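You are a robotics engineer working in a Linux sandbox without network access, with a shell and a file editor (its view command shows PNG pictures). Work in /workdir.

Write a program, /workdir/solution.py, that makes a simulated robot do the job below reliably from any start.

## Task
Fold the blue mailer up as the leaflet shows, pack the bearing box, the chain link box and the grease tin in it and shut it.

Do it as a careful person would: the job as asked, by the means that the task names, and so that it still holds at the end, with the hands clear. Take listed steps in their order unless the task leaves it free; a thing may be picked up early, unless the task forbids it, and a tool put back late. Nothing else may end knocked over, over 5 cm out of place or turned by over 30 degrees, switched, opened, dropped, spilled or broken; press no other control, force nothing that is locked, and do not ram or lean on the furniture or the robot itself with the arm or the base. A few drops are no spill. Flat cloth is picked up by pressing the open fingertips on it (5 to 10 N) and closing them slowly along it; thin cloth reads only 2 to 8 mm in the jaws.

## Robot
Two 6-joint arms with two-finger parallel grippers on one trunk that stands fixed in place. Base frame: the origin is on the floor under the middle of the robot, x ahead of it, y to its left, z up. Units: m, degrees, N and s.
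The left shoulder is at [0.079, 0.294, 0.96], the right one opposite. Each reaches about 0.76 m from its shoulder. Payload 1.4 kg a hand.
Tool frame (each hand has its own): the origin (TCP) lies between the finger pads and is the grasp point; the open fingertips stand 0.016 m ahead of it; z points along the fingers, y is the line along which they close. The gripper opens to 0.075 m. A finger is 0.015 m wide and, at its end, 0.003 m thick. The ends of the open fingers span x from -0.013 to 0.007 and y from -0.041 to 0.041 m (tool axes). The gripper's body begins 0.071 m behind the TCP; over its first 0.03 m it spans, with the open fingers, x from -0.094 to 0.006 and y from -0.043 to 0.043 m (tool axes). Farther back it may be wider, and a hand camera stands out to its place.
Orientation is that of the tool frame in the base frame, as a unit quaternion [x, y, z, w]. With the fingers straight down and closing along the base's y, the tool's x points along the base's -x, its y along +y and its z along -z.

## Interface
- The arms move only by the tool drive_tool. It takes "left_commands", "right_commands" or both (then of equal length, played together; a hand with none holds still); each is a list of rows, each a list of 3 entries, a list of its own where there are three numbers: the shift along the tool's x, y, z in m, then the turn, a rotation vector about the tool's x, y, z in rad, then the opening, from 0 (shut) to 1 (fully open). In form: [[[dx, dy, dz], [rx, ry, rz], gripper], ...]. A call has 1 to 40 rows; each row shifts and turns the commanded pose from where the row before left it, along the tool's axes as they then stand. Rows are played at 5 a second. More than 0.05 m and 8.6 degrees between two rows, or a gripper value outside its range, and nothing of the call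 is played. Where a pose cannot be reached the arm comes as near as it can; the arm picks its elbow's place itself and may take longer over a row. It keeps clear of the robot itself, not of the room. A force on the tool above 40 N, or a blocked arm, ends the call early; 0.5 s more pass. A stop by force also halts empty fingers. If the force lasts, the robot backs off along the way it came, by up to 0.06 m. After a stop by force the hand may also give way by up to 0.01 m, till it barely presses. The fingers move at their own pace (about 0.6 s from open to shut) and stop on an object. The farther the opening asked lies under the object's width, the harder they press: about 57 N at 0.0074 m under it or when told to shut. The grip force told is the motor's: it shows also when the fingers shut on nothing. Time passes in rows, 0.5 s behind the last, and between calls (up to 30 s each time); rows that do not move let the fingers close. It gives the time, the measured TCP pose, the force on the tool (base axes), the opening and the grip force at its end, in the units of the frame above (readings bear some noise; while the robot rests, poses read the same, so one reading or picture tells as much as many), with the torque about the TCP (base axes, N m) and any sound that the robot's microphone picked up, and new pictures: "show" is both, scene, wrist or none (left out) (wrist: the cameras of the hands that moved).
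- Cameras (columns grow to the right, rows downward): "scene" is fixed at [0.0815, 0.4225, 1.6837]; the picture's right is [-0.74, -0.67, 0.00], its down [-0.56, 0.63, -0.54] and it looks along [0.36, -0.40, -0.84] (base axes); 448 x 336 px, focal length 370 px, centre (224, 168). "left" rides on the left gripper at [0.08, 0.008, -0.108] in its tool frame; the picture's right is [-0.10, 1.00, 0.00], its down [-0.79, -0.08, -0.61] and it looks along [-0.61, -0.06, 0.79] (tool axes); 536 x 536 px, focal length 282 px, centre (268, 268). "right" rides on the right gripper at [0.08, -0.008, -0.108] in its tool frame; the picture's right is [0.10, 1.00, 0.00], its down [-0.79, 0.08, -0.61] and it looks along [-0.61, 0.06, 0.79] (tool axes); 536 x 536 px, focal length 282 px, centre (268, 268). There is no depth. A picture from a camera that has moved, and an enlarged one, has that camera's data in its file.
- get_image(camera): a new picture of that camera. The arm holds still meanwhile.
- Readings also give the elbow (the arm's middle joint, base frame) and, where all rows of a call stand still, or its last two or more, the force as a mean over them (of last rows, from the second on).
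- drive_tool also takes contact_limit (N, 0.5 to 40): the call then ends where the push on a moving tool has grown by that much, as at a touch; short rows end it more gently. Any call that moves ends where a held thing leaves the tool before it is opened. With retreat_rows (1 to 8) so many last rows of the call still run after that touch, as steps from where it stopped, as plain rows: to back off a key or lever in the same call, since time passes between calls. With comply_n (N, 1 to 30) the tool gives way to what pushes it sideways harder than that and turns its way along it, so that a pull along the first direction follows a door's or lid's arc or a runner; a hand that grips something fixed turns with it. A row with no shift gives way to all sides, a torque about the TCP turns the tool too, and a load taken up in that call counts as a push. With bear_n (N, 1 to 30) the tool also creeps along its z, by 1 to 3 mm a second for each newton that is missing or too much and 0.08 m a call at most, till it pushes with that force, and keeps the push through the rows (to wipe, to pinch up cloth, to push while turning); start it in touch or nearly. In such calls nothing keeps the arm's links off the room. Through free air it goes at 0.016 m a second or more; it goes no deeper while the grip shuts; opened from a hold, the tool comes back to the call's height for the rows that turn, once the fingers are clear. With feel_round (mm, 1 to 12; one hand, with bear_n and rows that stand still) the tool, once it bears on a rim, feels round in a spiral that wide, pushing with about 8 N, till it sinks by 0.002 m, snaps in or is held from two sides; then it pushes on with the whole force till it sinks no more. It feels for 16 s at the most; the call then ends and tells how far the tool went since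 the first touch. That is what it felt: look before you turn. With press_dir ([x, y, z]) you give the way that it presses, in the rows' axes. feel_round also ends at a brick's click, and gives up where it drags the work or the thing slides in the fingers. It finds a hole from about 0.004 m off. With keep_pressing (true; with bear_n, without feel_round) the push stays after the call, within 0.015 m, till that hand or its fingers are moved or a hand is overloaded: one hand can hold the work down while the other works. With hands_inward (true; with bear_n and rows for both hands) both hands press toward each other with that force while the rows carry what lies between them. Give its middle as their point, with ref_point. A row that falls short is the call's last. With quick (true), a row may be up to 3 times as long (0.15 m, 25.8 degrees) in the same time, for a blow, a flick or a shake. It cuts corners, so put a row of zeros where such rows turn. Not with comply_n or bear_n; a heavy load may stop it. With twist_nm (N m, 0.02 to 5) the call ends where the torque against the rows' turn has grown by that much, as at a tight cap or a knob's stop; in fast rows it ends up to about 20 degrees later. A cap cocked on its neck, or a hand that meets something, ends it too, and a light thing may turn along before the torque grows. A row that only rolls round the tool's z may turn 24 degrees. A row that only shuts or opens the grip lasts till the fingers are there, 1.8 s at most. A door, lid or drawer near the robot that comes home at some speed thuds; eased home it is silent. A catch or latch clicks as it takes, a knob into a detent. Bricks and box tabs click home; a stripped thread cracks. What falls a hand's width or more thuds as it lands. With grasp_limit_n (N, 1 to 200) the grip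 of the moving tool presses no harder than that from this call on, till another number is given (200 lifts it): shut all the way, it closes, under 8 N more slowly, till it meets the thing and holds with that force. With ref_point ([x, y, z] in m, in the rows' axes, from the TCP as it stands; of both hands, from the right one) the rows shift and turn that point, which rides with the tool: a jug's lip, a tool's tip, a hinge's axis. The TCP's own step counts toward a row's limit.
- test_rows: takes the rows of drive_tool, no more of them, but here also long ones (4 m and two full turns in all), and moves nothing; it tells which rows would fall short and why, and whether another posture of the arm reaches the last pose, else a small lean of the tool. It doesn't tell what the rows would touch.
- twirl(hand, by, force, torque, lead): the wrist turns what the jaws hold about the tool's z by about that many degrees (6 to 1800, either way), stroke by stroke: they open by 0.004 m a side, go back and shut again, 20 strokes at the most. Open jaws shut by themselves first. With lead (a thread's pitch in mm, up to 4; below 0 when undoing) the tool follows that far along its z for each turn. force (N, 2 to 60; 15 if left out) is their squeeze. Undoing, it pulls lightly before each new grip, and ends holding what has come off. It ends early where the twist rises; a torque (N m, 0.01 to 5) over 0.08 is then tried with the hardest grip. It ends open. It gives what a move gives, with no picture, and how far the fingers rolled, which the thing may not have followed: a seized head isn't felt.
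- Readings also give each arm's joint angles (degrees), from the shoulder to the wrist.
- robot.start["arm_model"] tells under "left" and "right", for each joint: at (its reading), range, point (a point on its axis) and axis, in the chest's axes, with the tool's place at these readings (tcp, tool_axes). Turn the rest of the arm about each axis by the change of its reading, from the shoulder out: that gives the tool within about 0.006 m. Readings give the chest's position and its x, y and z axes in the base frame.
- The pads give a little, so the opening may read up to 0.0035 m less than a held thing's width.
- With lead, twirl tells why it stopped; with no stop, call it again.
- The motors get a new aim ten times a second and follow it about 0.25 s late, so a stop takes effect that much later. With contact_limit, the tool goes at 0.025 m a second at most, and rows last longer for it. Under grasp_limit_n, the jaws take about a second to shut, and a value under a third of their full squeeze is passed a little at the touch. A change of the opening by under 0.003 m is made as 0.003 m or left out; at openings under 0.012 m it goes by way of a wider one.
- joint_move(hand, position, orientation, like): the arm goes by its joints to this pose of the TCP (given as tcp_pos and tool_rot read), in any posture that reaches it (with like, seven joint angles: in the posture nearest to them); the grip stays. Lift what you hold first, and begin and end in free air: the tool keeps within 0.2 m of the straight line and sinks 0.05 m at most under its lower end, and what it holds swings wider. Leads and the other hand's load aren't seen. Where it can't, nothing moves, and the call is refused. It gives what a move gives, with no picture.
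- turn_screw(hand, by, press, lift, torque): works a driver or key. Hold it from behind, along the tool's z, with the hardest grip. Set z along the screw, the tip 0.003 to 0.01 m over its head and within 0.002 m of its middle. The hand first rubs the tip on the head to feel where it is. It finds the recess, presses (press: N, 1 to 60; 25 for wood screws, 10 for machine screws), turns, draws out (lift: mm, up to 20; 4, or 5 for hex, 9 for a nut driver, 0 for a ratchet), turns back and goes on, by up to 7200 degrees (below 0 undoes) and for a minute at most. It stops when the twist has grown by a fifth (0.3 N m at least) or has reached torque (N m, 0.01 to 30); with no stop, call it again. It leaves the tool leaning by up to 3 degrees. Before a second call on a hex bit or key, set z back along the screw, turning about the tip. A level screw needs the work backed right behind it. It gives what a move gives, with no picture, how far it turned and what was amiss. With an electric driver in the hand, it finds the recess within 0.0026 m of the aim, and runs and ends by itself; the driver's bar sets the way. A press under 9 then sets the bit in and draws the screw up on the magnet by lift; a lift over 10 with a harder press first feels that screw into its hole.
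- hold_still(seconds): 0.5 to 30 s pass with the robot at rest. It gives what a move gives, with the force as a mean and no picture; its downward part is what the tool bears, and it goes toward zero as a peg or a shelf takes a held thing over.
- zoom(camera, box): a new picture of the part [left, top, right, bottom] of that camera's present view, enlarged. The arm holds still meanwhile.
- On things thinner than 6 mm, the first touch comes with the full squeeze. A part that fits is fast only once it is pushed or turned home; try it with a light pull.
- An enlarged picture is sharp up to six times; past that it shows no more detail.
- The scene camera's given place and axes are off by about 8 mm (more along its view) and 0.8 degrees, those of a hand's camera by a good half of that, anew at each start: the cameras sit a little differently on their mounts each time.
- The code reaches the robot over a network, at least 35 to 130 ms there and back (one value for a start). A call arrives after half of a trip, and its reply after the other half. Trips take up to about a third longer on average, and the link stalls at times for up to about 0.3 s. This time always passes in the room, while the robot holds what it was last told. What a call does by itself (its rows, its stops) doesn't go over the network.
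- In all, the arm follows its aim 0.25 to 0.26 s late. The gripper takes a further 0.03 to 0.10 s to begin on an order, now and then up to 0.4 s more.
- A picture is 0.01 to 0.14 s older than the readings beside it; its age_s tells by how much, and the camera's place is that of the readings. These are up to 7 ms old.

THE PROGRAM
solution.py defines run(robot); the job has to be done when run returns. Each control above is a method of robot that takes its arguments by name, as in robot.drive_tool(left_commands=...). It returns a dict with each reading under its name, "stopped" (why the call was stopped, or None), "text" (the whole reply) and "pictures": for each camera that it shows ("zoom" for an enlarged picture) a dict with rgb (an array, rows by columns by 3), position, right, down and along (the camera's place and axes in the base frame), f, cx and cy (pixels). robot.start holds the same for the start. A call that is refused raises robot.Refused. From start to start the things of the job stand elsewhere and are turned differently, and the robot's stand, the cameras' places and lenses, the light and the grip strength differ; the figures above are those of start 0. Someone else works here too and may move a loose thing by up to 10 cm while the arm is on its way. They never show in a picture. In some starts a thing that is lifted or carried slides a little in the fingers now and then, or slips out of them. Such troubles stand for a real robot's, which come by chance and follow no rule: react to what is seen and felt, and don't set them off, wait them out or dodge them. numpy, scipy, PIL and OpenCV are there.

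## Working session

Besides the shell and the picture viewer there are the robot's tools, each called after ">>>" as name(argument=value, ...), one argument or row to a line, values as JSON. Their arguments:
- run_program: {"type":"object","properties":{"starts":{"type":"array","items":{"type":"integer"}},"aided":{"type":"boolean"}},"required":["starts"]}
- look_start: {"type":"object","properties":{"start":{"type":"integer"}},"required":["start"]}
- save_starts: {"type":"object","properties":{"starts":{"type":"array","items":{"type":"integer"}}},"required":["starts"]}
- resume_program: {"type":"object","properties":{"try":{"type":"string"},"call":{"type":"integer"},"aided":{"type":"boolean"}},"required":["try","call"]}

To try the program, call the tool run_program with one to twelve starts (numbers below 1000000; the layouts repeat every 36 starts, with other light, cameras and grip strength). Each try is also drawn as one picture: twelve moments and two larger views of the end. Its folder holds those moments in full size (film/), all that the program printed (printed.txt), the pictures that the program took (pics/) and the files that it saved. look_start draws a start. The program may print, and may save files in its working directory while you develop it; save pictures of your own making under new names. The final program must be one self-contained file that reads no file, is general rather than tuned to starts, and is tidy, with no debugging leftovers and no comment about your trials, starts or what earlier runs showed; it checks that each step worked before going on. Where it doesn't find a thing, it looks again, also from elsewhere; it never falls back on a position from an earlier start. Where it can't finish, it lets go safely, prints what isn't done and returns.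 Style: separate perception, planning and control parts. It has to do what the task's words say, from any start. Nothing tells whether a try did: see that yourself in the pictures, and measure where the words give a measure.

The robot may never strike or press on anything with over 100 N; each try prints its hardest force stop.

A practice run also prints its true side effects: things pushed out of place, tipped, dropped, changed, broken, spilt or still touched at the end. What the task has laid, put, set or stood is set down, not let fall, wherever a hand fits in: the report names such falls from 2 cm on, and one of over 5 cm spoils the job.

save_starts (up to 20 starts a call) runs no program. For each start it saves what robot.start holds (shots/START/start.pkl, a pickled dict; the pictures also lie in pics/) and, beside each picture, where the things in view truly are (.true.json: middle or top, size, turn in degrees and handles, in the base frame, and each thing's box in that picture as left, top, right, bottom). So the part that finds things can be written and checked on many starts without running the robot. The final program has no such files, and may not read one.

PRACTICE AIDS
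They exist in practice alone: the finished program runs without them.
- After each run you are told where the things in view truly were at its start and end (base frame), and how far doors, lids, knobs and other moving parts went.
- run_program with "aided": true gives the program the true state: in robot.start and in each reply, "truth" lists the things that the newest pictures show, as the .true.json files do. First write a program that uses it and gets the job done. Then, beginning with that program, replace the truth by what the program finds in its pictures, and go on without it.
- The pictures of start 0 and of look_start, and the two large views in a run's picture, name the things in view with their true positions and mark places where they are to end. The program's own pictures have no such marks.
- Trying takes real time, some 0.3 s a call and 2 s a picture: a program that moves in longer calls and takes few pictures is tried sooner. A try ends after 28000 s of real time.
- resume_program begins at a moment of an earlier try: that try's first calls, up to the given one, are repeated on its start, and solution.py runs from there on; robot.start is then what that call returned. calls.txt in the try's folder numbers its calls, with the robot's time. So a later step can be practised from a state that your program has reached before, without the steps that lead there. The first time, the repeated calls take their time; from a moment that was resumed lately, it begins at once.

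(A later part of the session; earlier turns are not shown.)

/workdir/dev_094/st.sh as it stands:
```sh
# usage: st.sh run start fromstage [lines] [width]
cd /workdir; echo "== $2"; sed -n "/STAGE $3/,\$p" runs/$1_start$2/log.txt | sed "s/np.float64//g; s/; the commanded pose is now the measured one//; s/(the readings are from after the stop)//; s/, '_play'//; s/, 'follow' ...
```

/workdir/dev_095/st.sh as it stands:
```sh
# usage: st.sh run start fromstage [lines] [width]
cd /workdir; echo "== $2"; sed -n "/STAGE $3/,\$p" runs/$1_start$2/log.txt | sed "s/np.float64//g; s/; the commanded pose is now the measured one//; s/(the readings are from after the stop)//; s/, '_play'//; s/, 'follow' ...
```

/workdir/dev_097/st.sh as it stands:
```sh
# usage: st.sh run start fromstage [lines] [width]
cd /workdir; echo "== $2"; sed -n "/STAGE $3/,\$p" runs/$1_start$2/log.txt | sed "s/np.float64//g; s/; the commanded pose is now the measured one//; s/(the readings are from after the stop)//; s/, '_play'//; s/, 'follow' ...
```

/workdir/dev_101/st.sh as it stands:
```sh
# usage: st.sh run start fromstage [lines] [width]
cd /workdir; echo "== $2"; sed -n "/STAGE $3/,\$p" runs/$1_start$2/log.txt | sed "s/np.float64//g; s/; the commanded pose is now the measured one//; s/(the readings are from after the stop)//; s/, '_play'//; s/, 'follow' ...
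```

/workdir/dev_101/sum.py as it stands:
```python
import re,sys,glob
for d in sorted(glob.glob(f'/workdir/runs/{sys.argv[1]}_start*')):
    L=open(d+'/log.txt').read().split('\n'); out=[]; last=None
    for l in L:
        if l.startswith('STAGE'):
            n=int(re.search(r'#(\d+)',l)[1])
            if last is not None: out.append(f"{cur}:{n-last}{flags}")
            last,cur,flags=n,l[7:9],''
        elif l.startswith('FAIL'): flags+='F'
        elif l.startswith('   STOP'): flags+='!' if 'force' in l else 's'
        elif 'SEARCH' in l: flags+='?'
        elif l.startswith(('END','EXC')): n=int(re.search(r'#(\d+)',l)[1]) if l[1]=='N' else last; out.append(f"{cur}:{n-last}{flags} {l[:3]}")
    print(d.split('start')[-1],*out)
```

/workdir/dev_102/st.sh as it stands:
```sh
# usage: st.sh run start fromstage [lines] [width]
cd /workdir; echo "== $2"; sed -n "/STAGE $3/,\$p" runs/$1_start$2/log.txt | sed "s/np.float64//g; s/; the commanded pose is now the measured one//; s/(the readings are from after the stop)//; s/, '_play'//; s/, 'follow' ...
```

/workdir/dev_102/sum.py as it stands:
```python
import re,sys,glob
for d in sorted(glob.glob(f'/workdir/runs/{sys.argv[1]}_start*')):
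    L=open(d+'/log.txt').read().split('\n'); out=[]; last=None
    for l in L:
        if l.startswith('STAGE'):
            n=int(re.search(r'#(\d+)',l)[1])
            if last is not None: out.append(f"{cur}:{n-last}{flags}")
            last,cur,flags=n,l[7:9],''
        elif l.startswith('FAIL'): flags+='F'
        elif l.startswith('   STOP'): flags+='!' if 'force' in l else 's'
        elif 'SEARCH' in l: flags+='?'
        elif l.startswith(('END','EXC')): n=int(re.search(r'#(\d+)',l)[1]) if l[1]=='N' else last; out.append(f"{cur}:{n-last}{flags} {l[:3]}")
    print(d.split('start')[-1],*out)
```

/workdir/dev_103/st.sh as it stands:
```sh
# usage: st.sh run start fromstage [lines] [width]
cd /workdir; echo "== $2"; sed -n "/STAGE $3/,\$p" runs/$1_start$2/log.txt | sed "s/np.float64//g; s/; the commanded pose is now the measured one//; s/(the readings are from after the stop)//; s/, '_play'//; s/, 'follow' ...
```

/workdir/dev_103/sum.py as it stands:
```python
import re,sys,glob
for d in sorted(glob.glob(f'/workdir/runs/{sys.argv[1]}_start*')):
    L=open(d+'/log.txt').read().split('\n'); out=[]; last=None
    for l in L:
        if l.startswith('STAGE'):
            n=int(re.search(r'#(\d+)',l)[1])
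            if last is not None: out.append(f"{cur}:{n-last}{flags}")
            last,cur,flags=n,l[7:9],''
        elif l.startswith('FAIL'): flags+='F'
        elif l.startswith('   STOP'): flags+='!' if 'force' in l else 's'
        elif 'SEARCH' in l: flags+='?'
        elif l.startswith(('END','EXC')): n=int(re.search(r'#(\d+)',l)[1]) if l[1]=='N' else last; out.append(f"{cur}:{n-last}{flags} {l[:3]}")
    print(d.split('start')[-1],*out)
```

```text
truly, at the start (base frame, m): blue mailer middle [0.412, 0.268, 0.741], turned -110.0 degrees; bearing box middle [0.437, -0.225, 0.752], turned -171.0 degrees; blue mailer inside top [0.416, 0.266, 0.743], turned -110.0 degrees; chain link box middle [0.43, -0.151, 0.752], turned -178.0 degrees; grease tin middle [0.424, -0.079, 0.753], turned -175.0 degrees; blue mailer front wall middle [0.33, 0.297, 0.741], turned to 0.0 degrees (shut 90.0, open 0.0); blue mailer right front ear middle [0.292, 0.189, 0.741], turned to -0.0 degrees (shut 90.0, open 0.0); blue mailer right outer wall middle [0.37, 0.15, 0.741], turned to -0.0 degrees (shut 90.0, open 0.0); spares tray middle [0.43, -0.151, 0.745], turned -175.0 degrees; blue mailer right wall top middle [0.358, 0.117, 0.741], turned to 0.0 degrees (shut 90.0, open 0.0); blue mailer back wall middle [0.495, 0.237, 0.741], turned to -0.0 degrees (shut 90.0, open 0.0); blue mailer left front ear middle [0.37, 0.405, 0.741], turned to -0.0 degrees (shut 90.0, open 0.0); blue mailer right back ear middle [0.455, 0.13, 0.741], turned to 0.0 degrees (shut 90.0, open 0.0); blue mailer right inner wall middle [0.346, 0.085, 0.741], turned to 0.0 degrees (shut 90.0, open 0.0); blue mailer left outer wall middle [0.455, 0.385, 0.741], turned to -0.0 degrees (shut 90.0,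 open 0.0); blue mailer left wall top middle [0.467, 0.418, 0.741], turned to 0.0 degrees (shut 90.0, open 0.0)
truly, at the end (base frame, m): blue mailer middle [0.39, 0.246, 0.741], turned -87.0 degrees; bearing box middle [0.437, -0.225, 0.752], turned -171.0 degrees; blue mailer inside top [0.394, 0.246, 0.743], turned -87.0 degrees; chain link box middle [0.43, -0.151, 0.752], turned -178.0 degrees; grease tin middle [0.424, -0.079, 0.753], turned -175.0 degrees; blue mailer left inner wall middle [0.382, 0.416, 0.807], turned to 1.2 degrees (shut 90.0, open 0.0); blue mailer left wall top middle [0.383, 0.391, 0.783], turned to 4.4 degrees (shut 90.0, open 0.0); blue mailer left lid wing middle [0.462, 0.355, 0.858], turned to 0.0 degrees (shut 90.0, open 0.0); blue mailer left front ear middle [0.35, 0.338, 0.774], turned to 80.7 degrees (shut 90.0, open 0.0); blue mailer left outer wall middle [0.384, 0.364, 0.761], turned to 38.3 degrees (shut 90.0, open 0.0); blue mailer tuck flap middle [0.482, 0.25, 0.939], turned to -0.0 degrees (shut 90.0, open 0.0); blue mailer left back ear middle [0.422, 0.339, 0.775], turned to 86.3 degrees (shut 90.0, open 0.0); blue mailer front wall middle [0.33, 0.243, 0.773], turned to 83.9 degrees (shut 90.0, open 0.0); blue mailer lid middle [0.467, 0.25, 0.858], turned to -1.6 degrees (shut 90.0, open 0.0); spares tray middle [0.43, -0.151, 0.745], turned -175.0 degrees; blue mailer back wall middle [0.451, 0.249, 0.773], turned to 80.8 degrees (shut 90.0, open 0.0)
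truly, parts that move: blue mailer front wall turns from 90 (shut) to 0 (open) degrees: 0 at the start, 0 to 150.9 on the way, 83.9 at the end; blue mailer right front ear turns from 90 (shut) to 0 (open) degrees: -0 at the start, -33.8 to 165 on the way, 88.7 at the end; blue mailer right outer wall turns from 90 (shut) to 0 (open) degrees: -0 at the start, -4.1 to 90.4 on the way, 41.8 at the end; blue mailer right wall top turns from 90 (shut) to 0 (open) degrees: 0 at the start, -0.2 to 64.8 on the way, 33.3 at the end; blue mailer back wall turns from 90 (shut) to 0 (open) degrees: -0 at the start, -0 to 87.9 on the way, 80.8 at the end; blue mailer left front ear turns from 90 (shut) to 0 (open) degrees: -0 at the start, -36.9 to 166.3 on the way, 80.7 at the end; blue mailer right back ear turns from 90 (shut) to 0 (open) degrees: 0 at the start, -35.5 to 167.7 on the way, 85 at the end; blue mailer right inner wall turns from 90 (shut) to 0 (open) degrees: 0 at the start, -0.2 to 94.5 on the way, 46.9 at the end
Stopped: the right hand has no room to work.
Not done: roll in the right side wall
Not done: roll in the left side wall
Not done: pack the spares
Not done: bend the lid's right wing
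Not done: bend the lid's left wing
Not done: bend the tuck flap
Not done: shut the lid

start 124: the program ran to its end; ended at 2171 s after 744 calls; force stops 0; side effects: none; picture: runs/107_start124/film.png
truly, at the start (base frame, m): blue mailer middle [0.449, 0.155, 0.741], turned -86.0 degrees; bearing box middle [0.422, -0.147, 0.752], turned -22.0 degrees; blue mailer inside top [0.453, 0.155, 0.743], turned -86.0 degrees; chain link box middle [0.389, -0.214, 0.752], turned -29.0 degrees; grease tin middle [0.358, -0.278, 0.753], turned -26.0 degrees; blue mailer front wall middle [0.361, 0.149, 0.741], turned to 0.0 degrees (shut 90.0, open 0.0); blue mailer right front ear middle [0.369, 0.035, 0.741], turned to -0.0 degrees (shut 90.0, open 0.0); blue mailer left front ear middle [0.355, 0.264, 0.741], turned to -0.0 degrees (shut 90.0, open 0.0); blue mailer right outer wall middle [0.456, 0.03, 0.741], turned to -0.0 degrees (shut 90.0, open 0.0); blue mailer right wall top middle [0.459, -0.005, 0.741], turned to 0.0 degrees (shut 90.0, open 0.0); blue mailer right inner wall middle [0.461, -0.039, 0.741], turned to 0.0 degrees (shut 90.0, open 0.0); blue mailer left outer wall middle [0.441, 0.279, 0.741], turned to -0.0 degrees (shut 90.0, open 0.0); spares tray middle [0.389, -0.214, 0.745], turned -26.0 degrees; blue mailer left wall top middle [0.439, 0.314, 0.741], turned to 0.0 degrees (shut 90.0, open 0.0); blue mailer back wall middle [0.537, 0.16, 0.741], turned to -0.0 degrees (shut 90.0, open 0.0); blue mailer right back ear middle [0.542, 0.045, 0.741], turned to 0.0 degrees (shut 90.0, open 0.0)
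truly, at the end (base frame, m): blue mailer middle [0.388, 0.122, 0.741], turned -110.0 degrees; spares tray middle [0.389, -0.214, 0.745], turned -26.0 degrees; blue mailer left wall top middle [0.418, 0.207, 0.805], turned to 80.7 degrees (shut 90.0, open 0.0); blue mailer left front ear middle [0.388, 0.217, 0.772], turned to 89.5 degrees (shut 90.0, open 0.0); mailer leaflet middle [0.629, -0.219, 0.873], turned -89.0 degrees; blue mailer left outer wall middle [0.42, 0.21, 0.773], turned to 89.6 degrees (shut 90.0, open 0.0); blue mailer left lid wing middle [0.417, 0.199, 0.779], turned to 89.1 degrees (shut 90.0, open 0.0); blue mailer left inner wall middle [0.417, 0.203, 0.775], turned to 98.6 degrees (shut 90.0, open 0.0); blue mailer front wall middle [0.334, 0.141, 0.773], turned to 89.3 degrees (shut 90.0, open 0.0); blue mailer tuck flap middle [0.337, 0.14, 0.773], turned to 88.7 degrees (shut 90.0, open 0.0); blue mailer right wall top middle [0.357, 0.037, 0.805], turned to 82.0 degrees (shut 90.0, open 0.0); blue mailer lid middle [0.388, 0.122, 0.803], turned to 90.9 degrees (shut 90.0, open 0.0); blue mailer right outer wall middle [0.356, 0.034, 0.773], turned to 89.6 degrees (shut 90.0, open 0.0); blue mailer right inner wall middle [0.358, 0.041, 0.774], turned to 97.3 degrees (shut 90.0, open 0.0); blue mailer right lid wing middle [0.361, 0.046, 0.779], turned to 94.3 degrees (shut 90.0, open 0.0)
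truly, parts that move: blue mailer front wall turns from 90 (shut) to 0 (open) degrees: 0 at the start, 0 to 149.2 on the way, 89.3 at the end; blue mailer right front ear turns from 90 (shut) to 0 (open) degrees: -0 at the start, -28.1 to 164.1 on the way, 89.5 at the end; blue mailer left front ear turns from 90 (shut) to 0 (open) degrees: -0 at the start, -30.5 to 171.4 on the way, 89.5 at the end; blue mailer right outer wall turns from 90 (shut) to 0 (open) degrees: -0 at the start, -2.5 to 90.4 on the way, 89.6 at the end; blue mailer right wall top turns from 90 (shut) to 0 (open) degrees: 0 at the start, -0.4 to 97.2 on the way, 82 at the end; blue mailer right inner wall turns from 90 (shut) to 0 (open) degrees: 0 at the start, -0.4 to 112.1 on the way, 97.3 at the end; blue mailer left outer wall turns from 90 (shut) to 0 (open) degrees: -0 at the start, -0 to 90.4 on the way, 89.6 at the end; blue mailer left wall top turns from 90 (shut) to 0 (open) degrees: 0 at the start, -0.1 to 99.1 on the way, 80.7 at the end

start 131: the program ran to its end; ended at 1701 s after 561 calls; force stops 0; side effects: none; picture: runs/107_start131/film.png
truly, at the start (base frame, m): blue mailer middle [0.478, 0.273, 0.741], turned -92.0 degrees; bearing box middle [0.397, -0.231, 0.752], turned 151.0 degrees; blue mailer inside top [0.482, 0.273, 0.743], turned -92.0 degrees; chain link box middle [0.436, -0.168, 0.752], turned 144.0 degrees; grease tin middle [0.475, -0.108, 0.753], turned 147.0 degrees; blue mailer right front ear middle [0.388, 0.161, 0.741], turned to -0.0 degrees (shut 90.0, open 0.0); blue mailer front wall middle [0.391, 0.276, 0.741], turned to 0.0 degrees (shut 90.0, open 0.0); blue mailer right outer wall middle [0.474, 0.148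, 0.741], turned to -0.0 degrees (shut 90.0, open 0.0); blue mailer right wall top middle [0.473, 0.113, 0.741], turned to 0.0 degrees (shut 90.0, open 0.0); blue mailer right inner wall middle [0.472, 0.079, 0.741], turned to 0.0 degrees (shut 90.0, open 0.0); blue mailer left front ear middle [0.396, 0.391, 0.741], turned to -0.0 degrees (shut 90.0, open 0.0); blue mailer right back ear middle [0.561, 0.155, 0.741], turned to 0.0 degrees (shut 90.0, open 0.0); blue mailer back wall middle [0.567, 0.27, 0.741], turned to -0.0 degrees (shut 90.0, open 0.0); spares tray middle [0.436, -0.168, 0.745], turned 147.0 degrees; blue mailer left outer wall middle [0.483, 0.398, 0.741], turned to -0.0 degrees (shut 90.0, open 0.0); blue mailer left wall top middle [0.484, 0.433, 0.741], turned to 0.0 degrees (shut 90.0, open 0.0)
truly, at the end (base frame, m): blue mailer middle [0.392, 0.112, 0.741], turned -111.0 degrees; spares tray middle [0.437, -0.168, 0.745], turned 147.0 degrees; blue mailer left wall top middle [0.425, 0.196, 0.805], turned to 82.2 degrees (shut 90.0, open 0.0); blue mailer left front ear middle [0.396, 0.207, 0.772], turned to 89.5 degrees (shut 90.0, open 0.0); blue mailer left outer wall middle [0.426, 0.199, 0.773], turned to 89.6 degrees (shut 90.0, open 0.0); blue mailer left inner wall middle [0.424, 0.192, 0.774], turned to 97.1 degrees (shut 90.0, open 0.0); blue mailer left lid wing middle [0.423, 0.186, 0.779], turned to 95.1 degrees (shut 90.0, open 0.0); blue mailer right wall top middle [0.359, 0.028, 0.805], turned to 86.5 degrees (shut 90.0, open 0.0); blue mailer front wall middle [0.339, 0.132, 0.773], turned to 89.4 degrees (shut 90.0, open 0.0); blue mailer tuck flap middle [0.342, 0.131, 0.772], turned to 88.3 degrees (shut 90.0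, open 0.0); blue mailer right outer wall middle [0.358, 0.025, 0.773], turned to 89.6 degrees (shut 90.0, open 0.0); blue mailer lid middle [0.393, 0.111, 0.802], turned to 91.3 degrees (shut 90.0, open 0.0); blue mailer right inner wall middle [0.361, 0.031, 0.774], turned to 92.9 degrees (shut 90.0, open 0.0); blue mailer right lid wing middle [0.363, 0.035, 0.779], turned to 89.7 degrees (shut 90.0, open 0.0); mailer leaflet middle [0.672, -0.147, 0.873], turned -90.0 degrees
truly, parts that move: blue mailer right front ear turns from 90 (shut) to 0 (open) degrees: -0 at the start, -35 to 172 on the way, 89.5 at the end; blue mailer front wall turns from 90 (shut) to 0 (open) degrees: 0 at the start, 0 to 151.3 on the way, 89.4 at the end; blue mailer right outer wall turns from 90 (shut) to 0 (open) degrees: -0 at the start, -2.4 to 90.7 on the way, 89.6 at the end; blue mailer right wall top turns from 90 (shut) to 0 (open) degrees: 0 at the start, -0.7 to 93.6 on the way, 86.5 at the end; blue mailer right inner wall turns from 90 (shut) to 0 (open) degrees: 0 at the start, -0.3 to 111 on the way, 92.9 at the end; blue mailer left front ear turns from 90 (shut) to 0 (open) degrees: -0 at the start, -38 to 170.1 on the way, 89.5 at the end; blue mailer right back ear turns from 90 (shut) to 0 (open) degrees: 0 at the start, -36.5 to 160.8 on the way, 89.5 at the end; blue mailer back wall turns from 90 (shut) to 0 (open) degrees: -0 at the start, -0 to 91.2 on the way, 90.9 at the end

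start 134: the program ran to its end; ended at 1586 s after 549 calls; force stops 0; side effects: none; picture: runs/107_start134/film.png
truly, at the start (base frame, m): blue mailer middle [0.395, 0.21, 0.741], turned -103.0 degrees; bearing box middle [0.469, -0.272, 0.752], turned -160.0 degrees; blue mailer inside top [0.399, 0.209, 0.743], turned -103.0 degrees; chain link box middle [0.45, -0.2, 0.752], turned -167.0 degrees; grease tin middle [0.43, -0.131, 0.753], turned -164.0 degrees; blue mailer front wall middle [0.31, 0.23, 0.741], turned to 0.0 degrees (shut 90.0, open 0.0); blue mailer right front ear middle [0.285, 0.118, 0.741], turned to -0.0 degrees (shut 90.0, open 0.0); blue mailer right outer wall middle [0.367, 0.088, 0.741], turned to -0.0 degrees (shut 90.0, open 0.0); blue mailer back wall middle [0.481, 0.19, 0.741], turned to -0.0 degrees (shut 90.0, open 0.0); blue mailer right wall top middle [0.359, 0.054, 0.741], turned to 0.0 degrees (shut 90.0, open 0.0); blue mailer left front ear middle [0.337, 0.342, 0.741], turned to -0.0 degrees (shut 90.0, open 0.0); blue mailer left outer wall middle [0.423, 0.332, 0.741], turned to -0.0 degrees (shut 90.0, open 0.0); blue mailer right back ear middle [0.454, 0.079, 0.741], turned to 0.0 degrees (shut 90.0, open 0.0); blue mailer right inner wall middle [0.352, 0.021, 0.741], turned to 0.0 degrees (shut 90.0, open 0.0); blue mailer left wall top middle [0.431, 0.366, 0.741], turned to 0.0 degrees (shut 90.0, open 0.0); blue mailer left back ear middle [0.505, 0.303, 0.741], turned to 0.0 degrees (shut 90.0, open 0.0)
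truly, at the end (base frame, m): blue mailer middle [0.387, 0.12, 0.741], turned -111.0 degrees; spares tray middle [0.45, -0.201, 0.745], turned -164.0 degrees; blue mailer left wall top middle [0.419, 0.204, 0.805], turned to 80.6 degrees (shut 90.0, open 0.0); blue mailer left front ear middle [0.389, 0.216, 0.772], turned to 89.6 degrees (shut 90.0, open 0.0); blue mailer left outer wall middle [0.42, 0.207, 0.773], turned to 89.6 degrees (shut 90.0, open 0.0); blue mailer left lid wing middle [0.417, 0.197, 0.779], turned to 89.1 degrees (shut 90.0, open 0.0); blue mailer left inner wall middle [0.418, 0.201, 0.775], turned to 98.7 degrees (shut 90.0, open 0.0); blue mailer front wall middle [0.334, 0.14, 0.773], turned to 89.3 degrees (shut 90.0, open 0.0); blue mailer right wall top middle [0.355, 0.036, 0.805], turned to 81.1 degrees (shut 90.0, open 0.0); blue mailer tuck flap middle [0.337, 0.139, 0.773], turned to 88.8 degrees (shut 90.0, open 0.0); blue mailer lid middle [0.387, 0.12, 0.803], turned to 90.9 degrees (shut 90.0, open 0.0); mailer leaflet middle [0.668, -0.179, 0.873], turned -88.0 degrees; blue mailer right outer wall middle [0.354, 0.033, 0.773], turned to 89.6 degrees (shut 90.0, open 0.0); blue mailer right inner wall middle [0.356, 0.039, 0.775], turned to 98.2 degrees (shut 90.0, open 0.0); blue mailer right lid wing middle [0.359, 0.044, 0.779], turned to 92.7 degrees (shut 90.0, open 0.0)
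truly, parts that move: blue mailer front wall turns from 90 (shut) to 0 (open) degrees: 0 at the start, 0 to 151.3 on the way, 89.3 at the end; blue mailer right front ear turns from 90 (shut) to 0 (open) degrees: -0 at the start, -35 to 171.4 on the way, 89.5 at the end; blue mailer right outer wall turns from 90 (shut) to 0 (open) degrees: -0 at the start, -4.6 to 90.5 on the way, 89.6 at the end; blue mailer back wall turns from 90 (shut) to 0 (open) degrees: -0 at the start, -0 to 91.2 on the way, 91.1 at the end; blue mailer right wall top turns from 90 (shut) to 0 (open) degrees: 0 at the start, -0.7 to 96.5 on the way, 81.1 at the end; blue mailer left front ear turns from 90 (shut) to 0 (open) degrees: -0 at the start, -37.9 to 169.2 on the way, 89.6 at the end; blue mailer left outer wall turns from 90 (shut) to 0 (open) degrees: -0 at the start, -0 to 90.4 on the way, 89.6 at the end; blue mailer right back ear turns from 90 (shut) to 0 (open) degrees: 0 at the start, -34.9 to 167.8 on the way, 89.5 at the end
```

```bash
cd /workdir; python3 dev/sum.py 107 | cut -c1-260; sh dev/st.sh 107 120 s09 120 230
```

```text
101 00:42 01:70 02:70 03:28 04:11 05:22 06:32 07:28 08:77 09:75 10:26 11:60 12:13 13:16 14:23 15:19 END
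109 00:41 01:72 02:55 03:29 04:9 05:14 06:29 07:28 08:27 09:45 10:36!F 11:54 12:13 13:26 14:19 15:20 END
111 00:42 01:84 02:53 03:25 04:11 05:14 06:29 07:29 08:79 09:41 10:26 11:54 12:24 13:16 14:21 15:17 END
112 00:41 01:65 02:61 03:25 04:11 05:14 06:28 07:26 08:28 09:41 10:24 11:89sss 12:22 13:30 14:21 15:17 END
115 00:44 01:70 02:54 03:26 04:8 05:14 06:31 07:41 08:64 09:198Fsss 10:23 11:84s 12:39 13:16 14:21 15:21 END
118 00:44 01:78? 02:61 03:26 04:8 05:16 06:30 07:29 08:63 09:43 10:26 11:63sF 12:22 13:17 14:21 15:19 END
120 00:43 01:60 02:53 03:33 04:11 05:14 06:34 07:31 08:39 09:128FFF END
124 00:42 01:71 02:62 03:29 04:8 05:16 06:35 07:30 08:77 09:214sFF 10:22 11:51 12:33 13:15 14:21 15:18 END
131 00:42 01:73 02:53 03:23 04:8 05:14 06:33 07:31 08:53 09:53 10:23 11:56 12:23 13:37 14:20 15:19 END
134 00:42 01:75 02:54 03:27 04:9 05:17 06:28 07:28 08:68 09:41 10:28 11:54 12:22 13:16 14:21 15:19 END
88 00:43 01:77 02:56 03:42 04:11 05:15 06:28 07:28 08:87 09:57 10:21 11:50 12:16 13:23 14:33 15:16 END
89 00:41 01:88 02:63 03:27 04:8 05:16 06:26 07:32 08:40 09:46 10:22 11:66 12:31 13:15 14:25 15:17 END
== 120
STAGE s09 roll in the right side wall #318 t881
plan L draw back 1 31 -1 m16 
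plan R press right [ 0  -0.025 0  ] (40, 0, 0) m9 
      #320 outerR=38 wingR=56
  see#322 [0.384 0.241] 0 s0.90/181 
      #323 ebR=87
  see#326 [0.385 0.238] 0 s0.82/134 ebR=89(86) 
      #328 ebL=90
      #329 back=88
      #330 ebL=86
  see#333 [0.385 0.239] 0 s0.91/163 back=87 ebL=87 
  see#333 [0.385 0.239] 0 s0.65/177 back=80(87) ebL=87 
plan R roll -1 -0.01 38 -1 m2 
plan L clasp front 0.065 -34 1 m10 
plan R roll -1 -0.01 38 -1 m2 
plan L clasp front 0.065 -34 1 m10 
plan R roll -1 -0.01 38 -1 m2 
plan L clasp front 0.065 -34 1 m10 
plan R roll -1 -0.01 38 -1 m2 
plan L clasp front 0.065 -34 1 m10 
plan R roll -1 -0.01 38 -1 m2 
plan L clasp front 0.065 -34 1 m10 
plan R roll -1 -0.01 38 -1 m2 
plan L clasp front 0.065 -34 1 m10 
plan R roll -1 -0.01 38 -1 m2 
plan L clasp front 0.072 -30 1 m6 
plan R roll -1 -0.01 38 -1 m2 
plan L clasp front 0.065 -34 1 m10 
plan R roll -1 -0.01 38 -1 m2 
plan L clasp front 0.072 -30 1 m4 
plan R roll -1 -0.01 38 -1 m2 
plan L clasp front 0.065 -34 1 m10 
plan R roll -1 -0.01 38 -1 m2 
plan L clasp front 0.065 -34 1 m9 
plan R roll -1 -0.01 38 -1 m2 
plan L clasp front 0.065 -34 1 m10 
plan R NONE roll_stroke 
plan R roll -1 -0.01 38 -1 m2 
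plan L clasp front 0.065 -34 1 m10 
plan R NONE roll_stroke 
  see#337 [0.387 0.24 ] 0 s0.93/151 
      #341 back=84 front=88 M=[0.388, 0.245, 0.742] 2 t0
  see#343 [0.388 0.245] 2 s0.84/345 innerR=5(1) 
      #346 ebR=90 efR=90 innerR=7 outerR=90 topR=17 wingR=124
     > roll_s sweep [90, 15, 88, 88] err [ 1 -1  4] F [-3 -7  3] g28.6/0 | T 90 17 7 88 84
      #347 ebR=100 innerR=11 topR=61 wingR=64
     > roll_s sweep [90, 45, 88, 88] err [12 -3  6] F [1 0 1] g43.2/0 | T 90 61 11 88 84
      #348 innerR=20 topR=65
     > roll_s sweep [90, 45, 88, 88] err [ 7 -3  5] F [-2 -5  4] g40.1/0 | T 90 65 20 88 84
      #349 ebR=94 innerR=88 topR=43
     > roll_s lower [90, 75, 88, 88] err [ 6 -1 19] F [-3 -7  7] g33.8/3 | T 90 43 88 88 84
FAIL the inner wall would not go down [run, work, attempt, close_side, roll_side]
free_hands #349
      #350 innerR=94 topR=39
      #351 ebR=85 innerR=61 outerR=69 topR=43
      #352 innerR=51 outerR=56 topR=34
   resync 352 right [  0.    0.7  10.9 -14.2  -1.2  -0.4] astray
   resync 353 left [ 0.1  0.5 -0.5  0.3  0.2 -0.3] 
      #355 back=72 innerR=48
  see#358 [0.39  0.242] 2 s0.97/264 front=85 back=72 ebL=86 efL=88 ebR=85 efR=85(89) outerR=53 innerR=52(48) wingR=55(64) [ebR, efR, outerR, innerR]
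  see#358 [0.39  0.242] 2 s0.97/265 front=85 back=72 ebL=87 efL=88 ebR=84 efR=85(89) outerR=90(55) innerR=75(48) wingR=55(64) [ebR, efR, outerR, innerR]
  see#358 [0.39  0.242] 2 s0.97/265 front=85 back=72 ebL=87 efL=88 ebR=87 efR=87 outerR=53 innerR=52(48) wingR=55(64) [ebR, efR, outerR, innerR]
      #359 outerR=52
  see#360 [0.39  0.242] 2 s0.90/531 front=86 back=71 ebL=87 efL=88 ebR=87 efR=83(89) outerR=51 innerR=41(48) [ebR, efR]
  see#360 [0.39  0.242] 2 s0.79/546 front=86 back=72 ebL=86 efL=88 ebR=94(85) efR=84(89) outerR=90(52) innerR=71(48) [ebR, efR, outerR, innerR]
  see#360 [0.391 0.242] 2 s0.90/531 front=86 back=71 ebL=87 efL=88 ebR=85 efR=82(89) outerR=51 innerR=41(48) [ebR, efR]
  see#360 [0.39  0.242] 2 s0.90/533 front=86 back=71 ebL=87 efL=88 ebR=89(85) efR=79(89) outerR=51 innerR=41(48) [ebR, efR]
  see#362 [0.391 0.242] 2 s0.90/773 front=85 back=71 ebL=87 efL=89 ebR=92(85) efR=82(89) outerR=51 innerR=41(48) 
  see#362 [0.391 0.241] 2 s0.80/719 front=85 back=71 ebL=87 efL=88 ebR=100(85) efR=68(89) outerR=55(52) innerR=72(48) wingR=50(64) [ebR, efR, outerR, innerR]
  see#362 [0.391 0.242] 2 s0.90/773 front=85 back=71 ebL=87 efL=89 ebR=91(85) efR=82(89) outerR=51 innerR=41(48) 
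  see#362 [0.391 0.242] 2 s0.90/782 front=85 back=71 ebL=87 efL=88 ebR=85 efR=88 outerR=51 innerR=41(48) 
plan L draw back 1 31 -1 m16 
plan R NONE press_stroke 
plan R press right [ 0  -0.04 0 ] (28, 0, 45) m6 6s
  see#364 [0.389 0.244] 2 s0.94/106 innerR=40(48) 
  see#370 [0.39  0.243] 3 s0.85/171 innerR=40(48) 
      #372 ebL=90
      #373 back=82 outerR=40
      #374 back=77 ebL=86 outerR=44
  see#377 [0.389 0.243] 3 s0.76/143 back=80(77) ebL=86 outerR=52(44) innerR=40(48) [back]
  see#377 [0.389 0.243] 3 s0.82/147 back=76 ebL=87 outerR=52(44) innerR=40(48) 
plan L draw back 1 31 -1 m16 
  see#380 [0.389 0.243] 3 s0.77/183 outerR=52(44) innerR=40(48) 
      #382 ebL=90
      #383 back=86 outerR=38
      #384 back=79 ebL=86 outerR=43
  see#387 [0.389 0.242] 3 s0.75/144 back=79 ebL=87 outerR=52(43) innerR=40(48) 
  see#387 [0.389 0.242] 3 s0.79/148 back=78 ebL=87 outerR=52(43) innerR=40(48) 
plan L draw back 1 31 -1 m16 
  see#390 [0.389 0.243] 3 s0.78/178 outerR=52(43) innerR=40(48) 
      #392 ebL=90
      #393 back=87 outerR=38
      #394 back=80 ebL=86 efL=83 outerR=42
  see#397 [0.39  0.243] 3 s0.76/135 back=80 ebL=87 outerR=52(42) innerR=40(48) [back]
  see#397 [0.389 0.243] 3 s0.81/138 back=79 ebL=87 outerR=52(42) innerR=40(48) 
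plan R NONE roll_stroke 
plan R NONE roll_stroke 
plan R NONE roll_stroke 
plan R NONE roll_stroke 
plan R NONE roll_stroke 
plan R NONE roll_stroke 
plan R NONE roll_stroke 
plan R NONE roll_stroke 
plan R NONE roll_stroke 
plan R NONE roll_stroke 
plan R NONE roll_stroke 
plan R NONE roll_stroke 
plan R NONE roll_stroke 
plan R NONE roll_stroke 
plan R NONE roll_stroke 
plan R NONE roll_stroke 
FAIL the right hand has no room to work [work, attempt, close_side, roll_side, set_up]
free_hands #397
      #399 wingR=34
   resync 399 left [  0.1   8.4  10.7 -19.5   0.2   0. ] astray
   resync 400 right [ 0.1  0.2 -0.4  0.2 -0.4  0.5] 
  see#405 [0.39  0.243] 3 s0.98/253 back=79 ebL=87 outerR=52(42) innerR=40(48) wingR=63(34) 
plan L draw back 1 31 -1 m16 
plan R NONE press_stroke 
plan R press right [ 0  -0.04 0 ] (28, 0, 45) m6 5s
```

```bash
cd /workdir; grep -n "wingR" runs/107_start120/log.txt | head -8 | cut -c1-200; sh dev/st.sh 107 120 s08 60 200; sh dev/st.sh 107 120 s07 40 200
```

```text
148:      #243 ebR=168 wingR=107 M=[0.416, 0.245, 0.744] -23 t1
149:      #244 ebR=90 efR=80 wingR=51
150:  see#246 [0.416 0.242] -23 s0.93/333 front=70(76) back=74 ebR=90 wingR=-0(51) ['wingR']
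151:  see#246 [0.417 0.242] -23 s0.88/304 front=69(76) back=74 ebR=-18(90) wingR=-7(51) ['ebR', 'wingR']
152:  see#246 [0.417 0.242] -23 s0.97/347 front=69(76) back=74 ebR=90 wingR=50 
153:  see#248 [0.417 0.242] -23 s0.86/585 front=69(76) back=75 ebR=90 wingR=19(51) ['wingR']
154:  see#248 [0.417 0.242] -23 s0.81/525 front=69(76) back=75 ebR=5(90) wingR=19(51) ['ebR', 'wingR']
155:  see#248 [0.417 0.242] -23 s0.97/548 front=69(76) back=75 ebR=89 wingR=50 
== 120
STAGE s08 raise the right side wall #279 t748
plan R NONE lift_stroke 
plan R lift outer_right inner_right 0.0 0.061 20 104 (9, 6.0)..[70 0] 10 -1 m11 
plan L press left [0  0.025 0  ] (15, 0, 0) m15 
  see#283 [0.385 0.239] -0 s0.91/147 
  see#287 [0.386 0.238] -0 s0.98/124 
  see#294 [0.386 0.24 ] -1 s0.93/338 ebR=89 outerR=0 innerR=-0 
  see#294 [0.386 0.24 ] -1 s0.94/338 ebR=89 outerR=-0 innerR=-0 
  see#296 [0.385 0.24 ] -0 s0.62/552 ebR=89 outerR=34(0) innerR=0 [outerR, innerR]
  see#296 [0.385 0.239] -0 s0.89/532 ebR=89 outerR=-0 innerR=0 
  see#296 [0.385 0.239] -0 s0.89/532 ebR=89 outerR=-0 innerR=0 
plan R NONE lift_stroke 
plan R lift outer_right inner_right 0.0 0.061 20 104 (9, 6.7)..[70 0] 10 -1 m12 
  see#299 [0.384 0.239] -0 s0.98/125 
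  see#306 [0.385 0.24 ] -1 s0.88/290 front=66(70) ebR=89 outerR=0 innerR=-0 
  see#306 [0.385 0.24 ] -1 s0.93/340 ebR=89 outerR=0 innerR=-0 
  see#308 [0.385 0.24 ] -1 s0.90/534 ebR=89 outerR=0 innerR=0 
  see#308 [0.385 0.239] -1 s0.90/534 ebR=89 outerR=0 innerR=0 
  see#308 [0.385 0.239] -1 s0.90/534 ebR=89 outerR=0 innerR=0 
plan R NONE lift_stroke 
plan R lift outer_right inner_right 0.0 0.061 20 104 (9, 7.4)..[70 0] 10 -1 m12 
  see#311 [0.385 0.241] -0 s0.96/104 
      #314 innerR=14 outerR=35 topR=21
      #315 back=69 efR=86 innerR=6 outerR=80 topR=14 wingR=81
      #316 innerR=1 topR=7
  see#318 [0.386 0.24 ] -1 s0.91/370 ebR=89 outerR=37(80) wingR=55(81) innerR=5(1) 
  see#318 [0.386 0.24 ] -0 s0.91/372 ebR=89 outerR=37(80) wingR=56(81) innerR=5(1) 
STAGE s09 roll in the right side wall #318 t881
plan L draw back 1 31 -1 m16 
plan R press right [ 0  -0.025 0  ] (40, 0, 0) m9 
      #320 outerR=38 wingR=56
  see#322 [0.384 0.241] 0 s0.90/181 
      #323 ebR=87
  see#326 [0.385 0.238] 0 s0.82/134 ebR=89(86) 
      #328 ebL=90
      #329 back=88
      #330 ebL=86
  see#333 [0.385 0.239] 0 s0.91/163 back=87 ebL=87 
  see#333 [0.385 0.239] 0 s0.65/177 back=80(87) ebL=87 
plan R roll -1 -0.01 38 -1 m2 
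plan L clasp front 0.065 -34 1 m10 
plan R roll -1 -0.01 38 -1 m2 
plan L clasp front 0.065 -34 1 m10 
plan R roll -1 -0.01 38 -1 m2 
plan L clasp front 0.065 -34 1 m10 
plan R roll -1 -0.01 38 -1 m2 
plan L clasp front 0.065 -34 1 m10 
plan R roll -1 -0.01 38 -1 m2 
plan L clasp front 0.065 -34 1 m10 
plan R roll -1 -0.01 38 -1 m2 
plan L clasp front 0.065 -34 1 m10 
plan R roll -1 -0.01 38 -1 m2 
plan L clasp front 0.072 -30 1 m6 
plan R roll -1 -0.01 38 -1 m2 
plan L clasp front 0.065 -34 1 m10 
plan R roll -1 -0.01 38 -1 m2 
plan L clasp front 0.072 -30 1 m4 
plan R roll -1 -0.01 38 -1 m2 
plan L clasp front 0.065 -34 1 m10 
plan R roll -1 -0.01 38 -1 m2 
== 120
STAGE s07 raise the left side wall #248 t677
plan L lift outer_left inner_left 0.0 0.061 20 104 (9, 6.0)..[70 0] 0 -1 m17 
plan R press right [ 0  -0.025 0  ] (40, -25, 0) m20 
drag [0.382 0.237] 1 press right [ 0  -0.185 0  ] (15, 0, -45) m14 press left [0  0.185 0  ] (0, 0, 0) m27
  see#253 [0.416 0.242] -23 s0.94/367 front=70(76) 
      #256 M=[0.389, 0.241, 0.742] -2 t0
  see#258 [0.389 0.238] -3 s0.97/234 front=70(76) [floor]
      #259 M=[0.384, 0.241, 0.742] 0 t0
  see#261 [0.385 0.238] -0 s0.96/225 front=71(76) [floor]
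plan L lift outer_left inner_left 0.0 0.061 20 104 (9, 6.0)..[70 0] 0 -1 m17 
plan R press right [ 0  -0.025 0  ] (40, -25, 0) m18 
      #264 front=70
   resync 264 right [ 0.5 -1.6  2.  -1.3  1.2 -0.6] 
  see#267 [0.384 0.239] -0 s0.93/229 
  see#271 [0.385 0.238] 0 s0.98/126 
      #275 innerL=12 outerL=37 topL=13
      #276 innerL=7 outerL=84
      #277 innerL=1 outerL=40 topL=5
  see#279 [0.383 0.238] -0 s0.86/290 ebL=85 outerL=39 innerL=3 
  see#279 [0.384 0.238] -0 s0.66/309 ebL=86 outerL=17(40) innerL=2 [outerL, innerL]
STAGE s08 raise the right side wall #279 t748
plan R NONE lift_stroke 
plan R lift outer_right inner_right 0.0 0.061 20 104 (9, 6.0)..[70 0] 10 -1 m11 
plan L press left [0  0.025 0  ] (15, 0, 0) m15 
  see#283 [0.385 0.239] -0 s0.91/147 
  see#287 [0.386 0.238] -0 s0.98/124 
  see#294 [0.386 0.24 ] -1 s0.93/338 ebR=89 outerR=0 innerR=-0 
  see#294 [0.386 0.24 ] -1 s0.94/338 ebR=89 outerR=-0 innerR=-0 
  see#296 [0.385 0.24 ] -0 s0.62/552 ebR=89 outerR=34(0) innerR=0 [outerR, innerR]
  see#296 [0.385 0.239] -0 s0.89/532 ebR=89 outerR=-0 innerR=0 
  see#296 [0.385 0.239] -0 s0.89/532 ebR=89 outerR=-0 innerR=0 
plan R NONE lift_stroke 
plan R lift outer_right inner_right 0.0 0.061 20 104 (9, 6.7)..[70 0] 10 -1 m12 
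  see#299 [0.384 0.239] -0 s0.98/125 
  see#306 [0.385 0.24 ] -1 s0.88/290 front=66(70) ebR=89 outerR=0 innerR=-0 
  see#306 [0.385 0.24 ] -1 s0.93/340 ebR=89 outerR=0 innerR=-0 
  see#308 [0.385 0.24 ] -1 s0.90/534 ebR=89 outerR=0 innerR=0 
  see#308 [0.385 0.239] -1 s0.90/534 ebR=89 outerR=0 innerR=0 
  see#308 [0.385 0.239] -1 s0.90/534 ebR=89 outerR=0 innerR=0 
plan R NONE lift_stroke 
```

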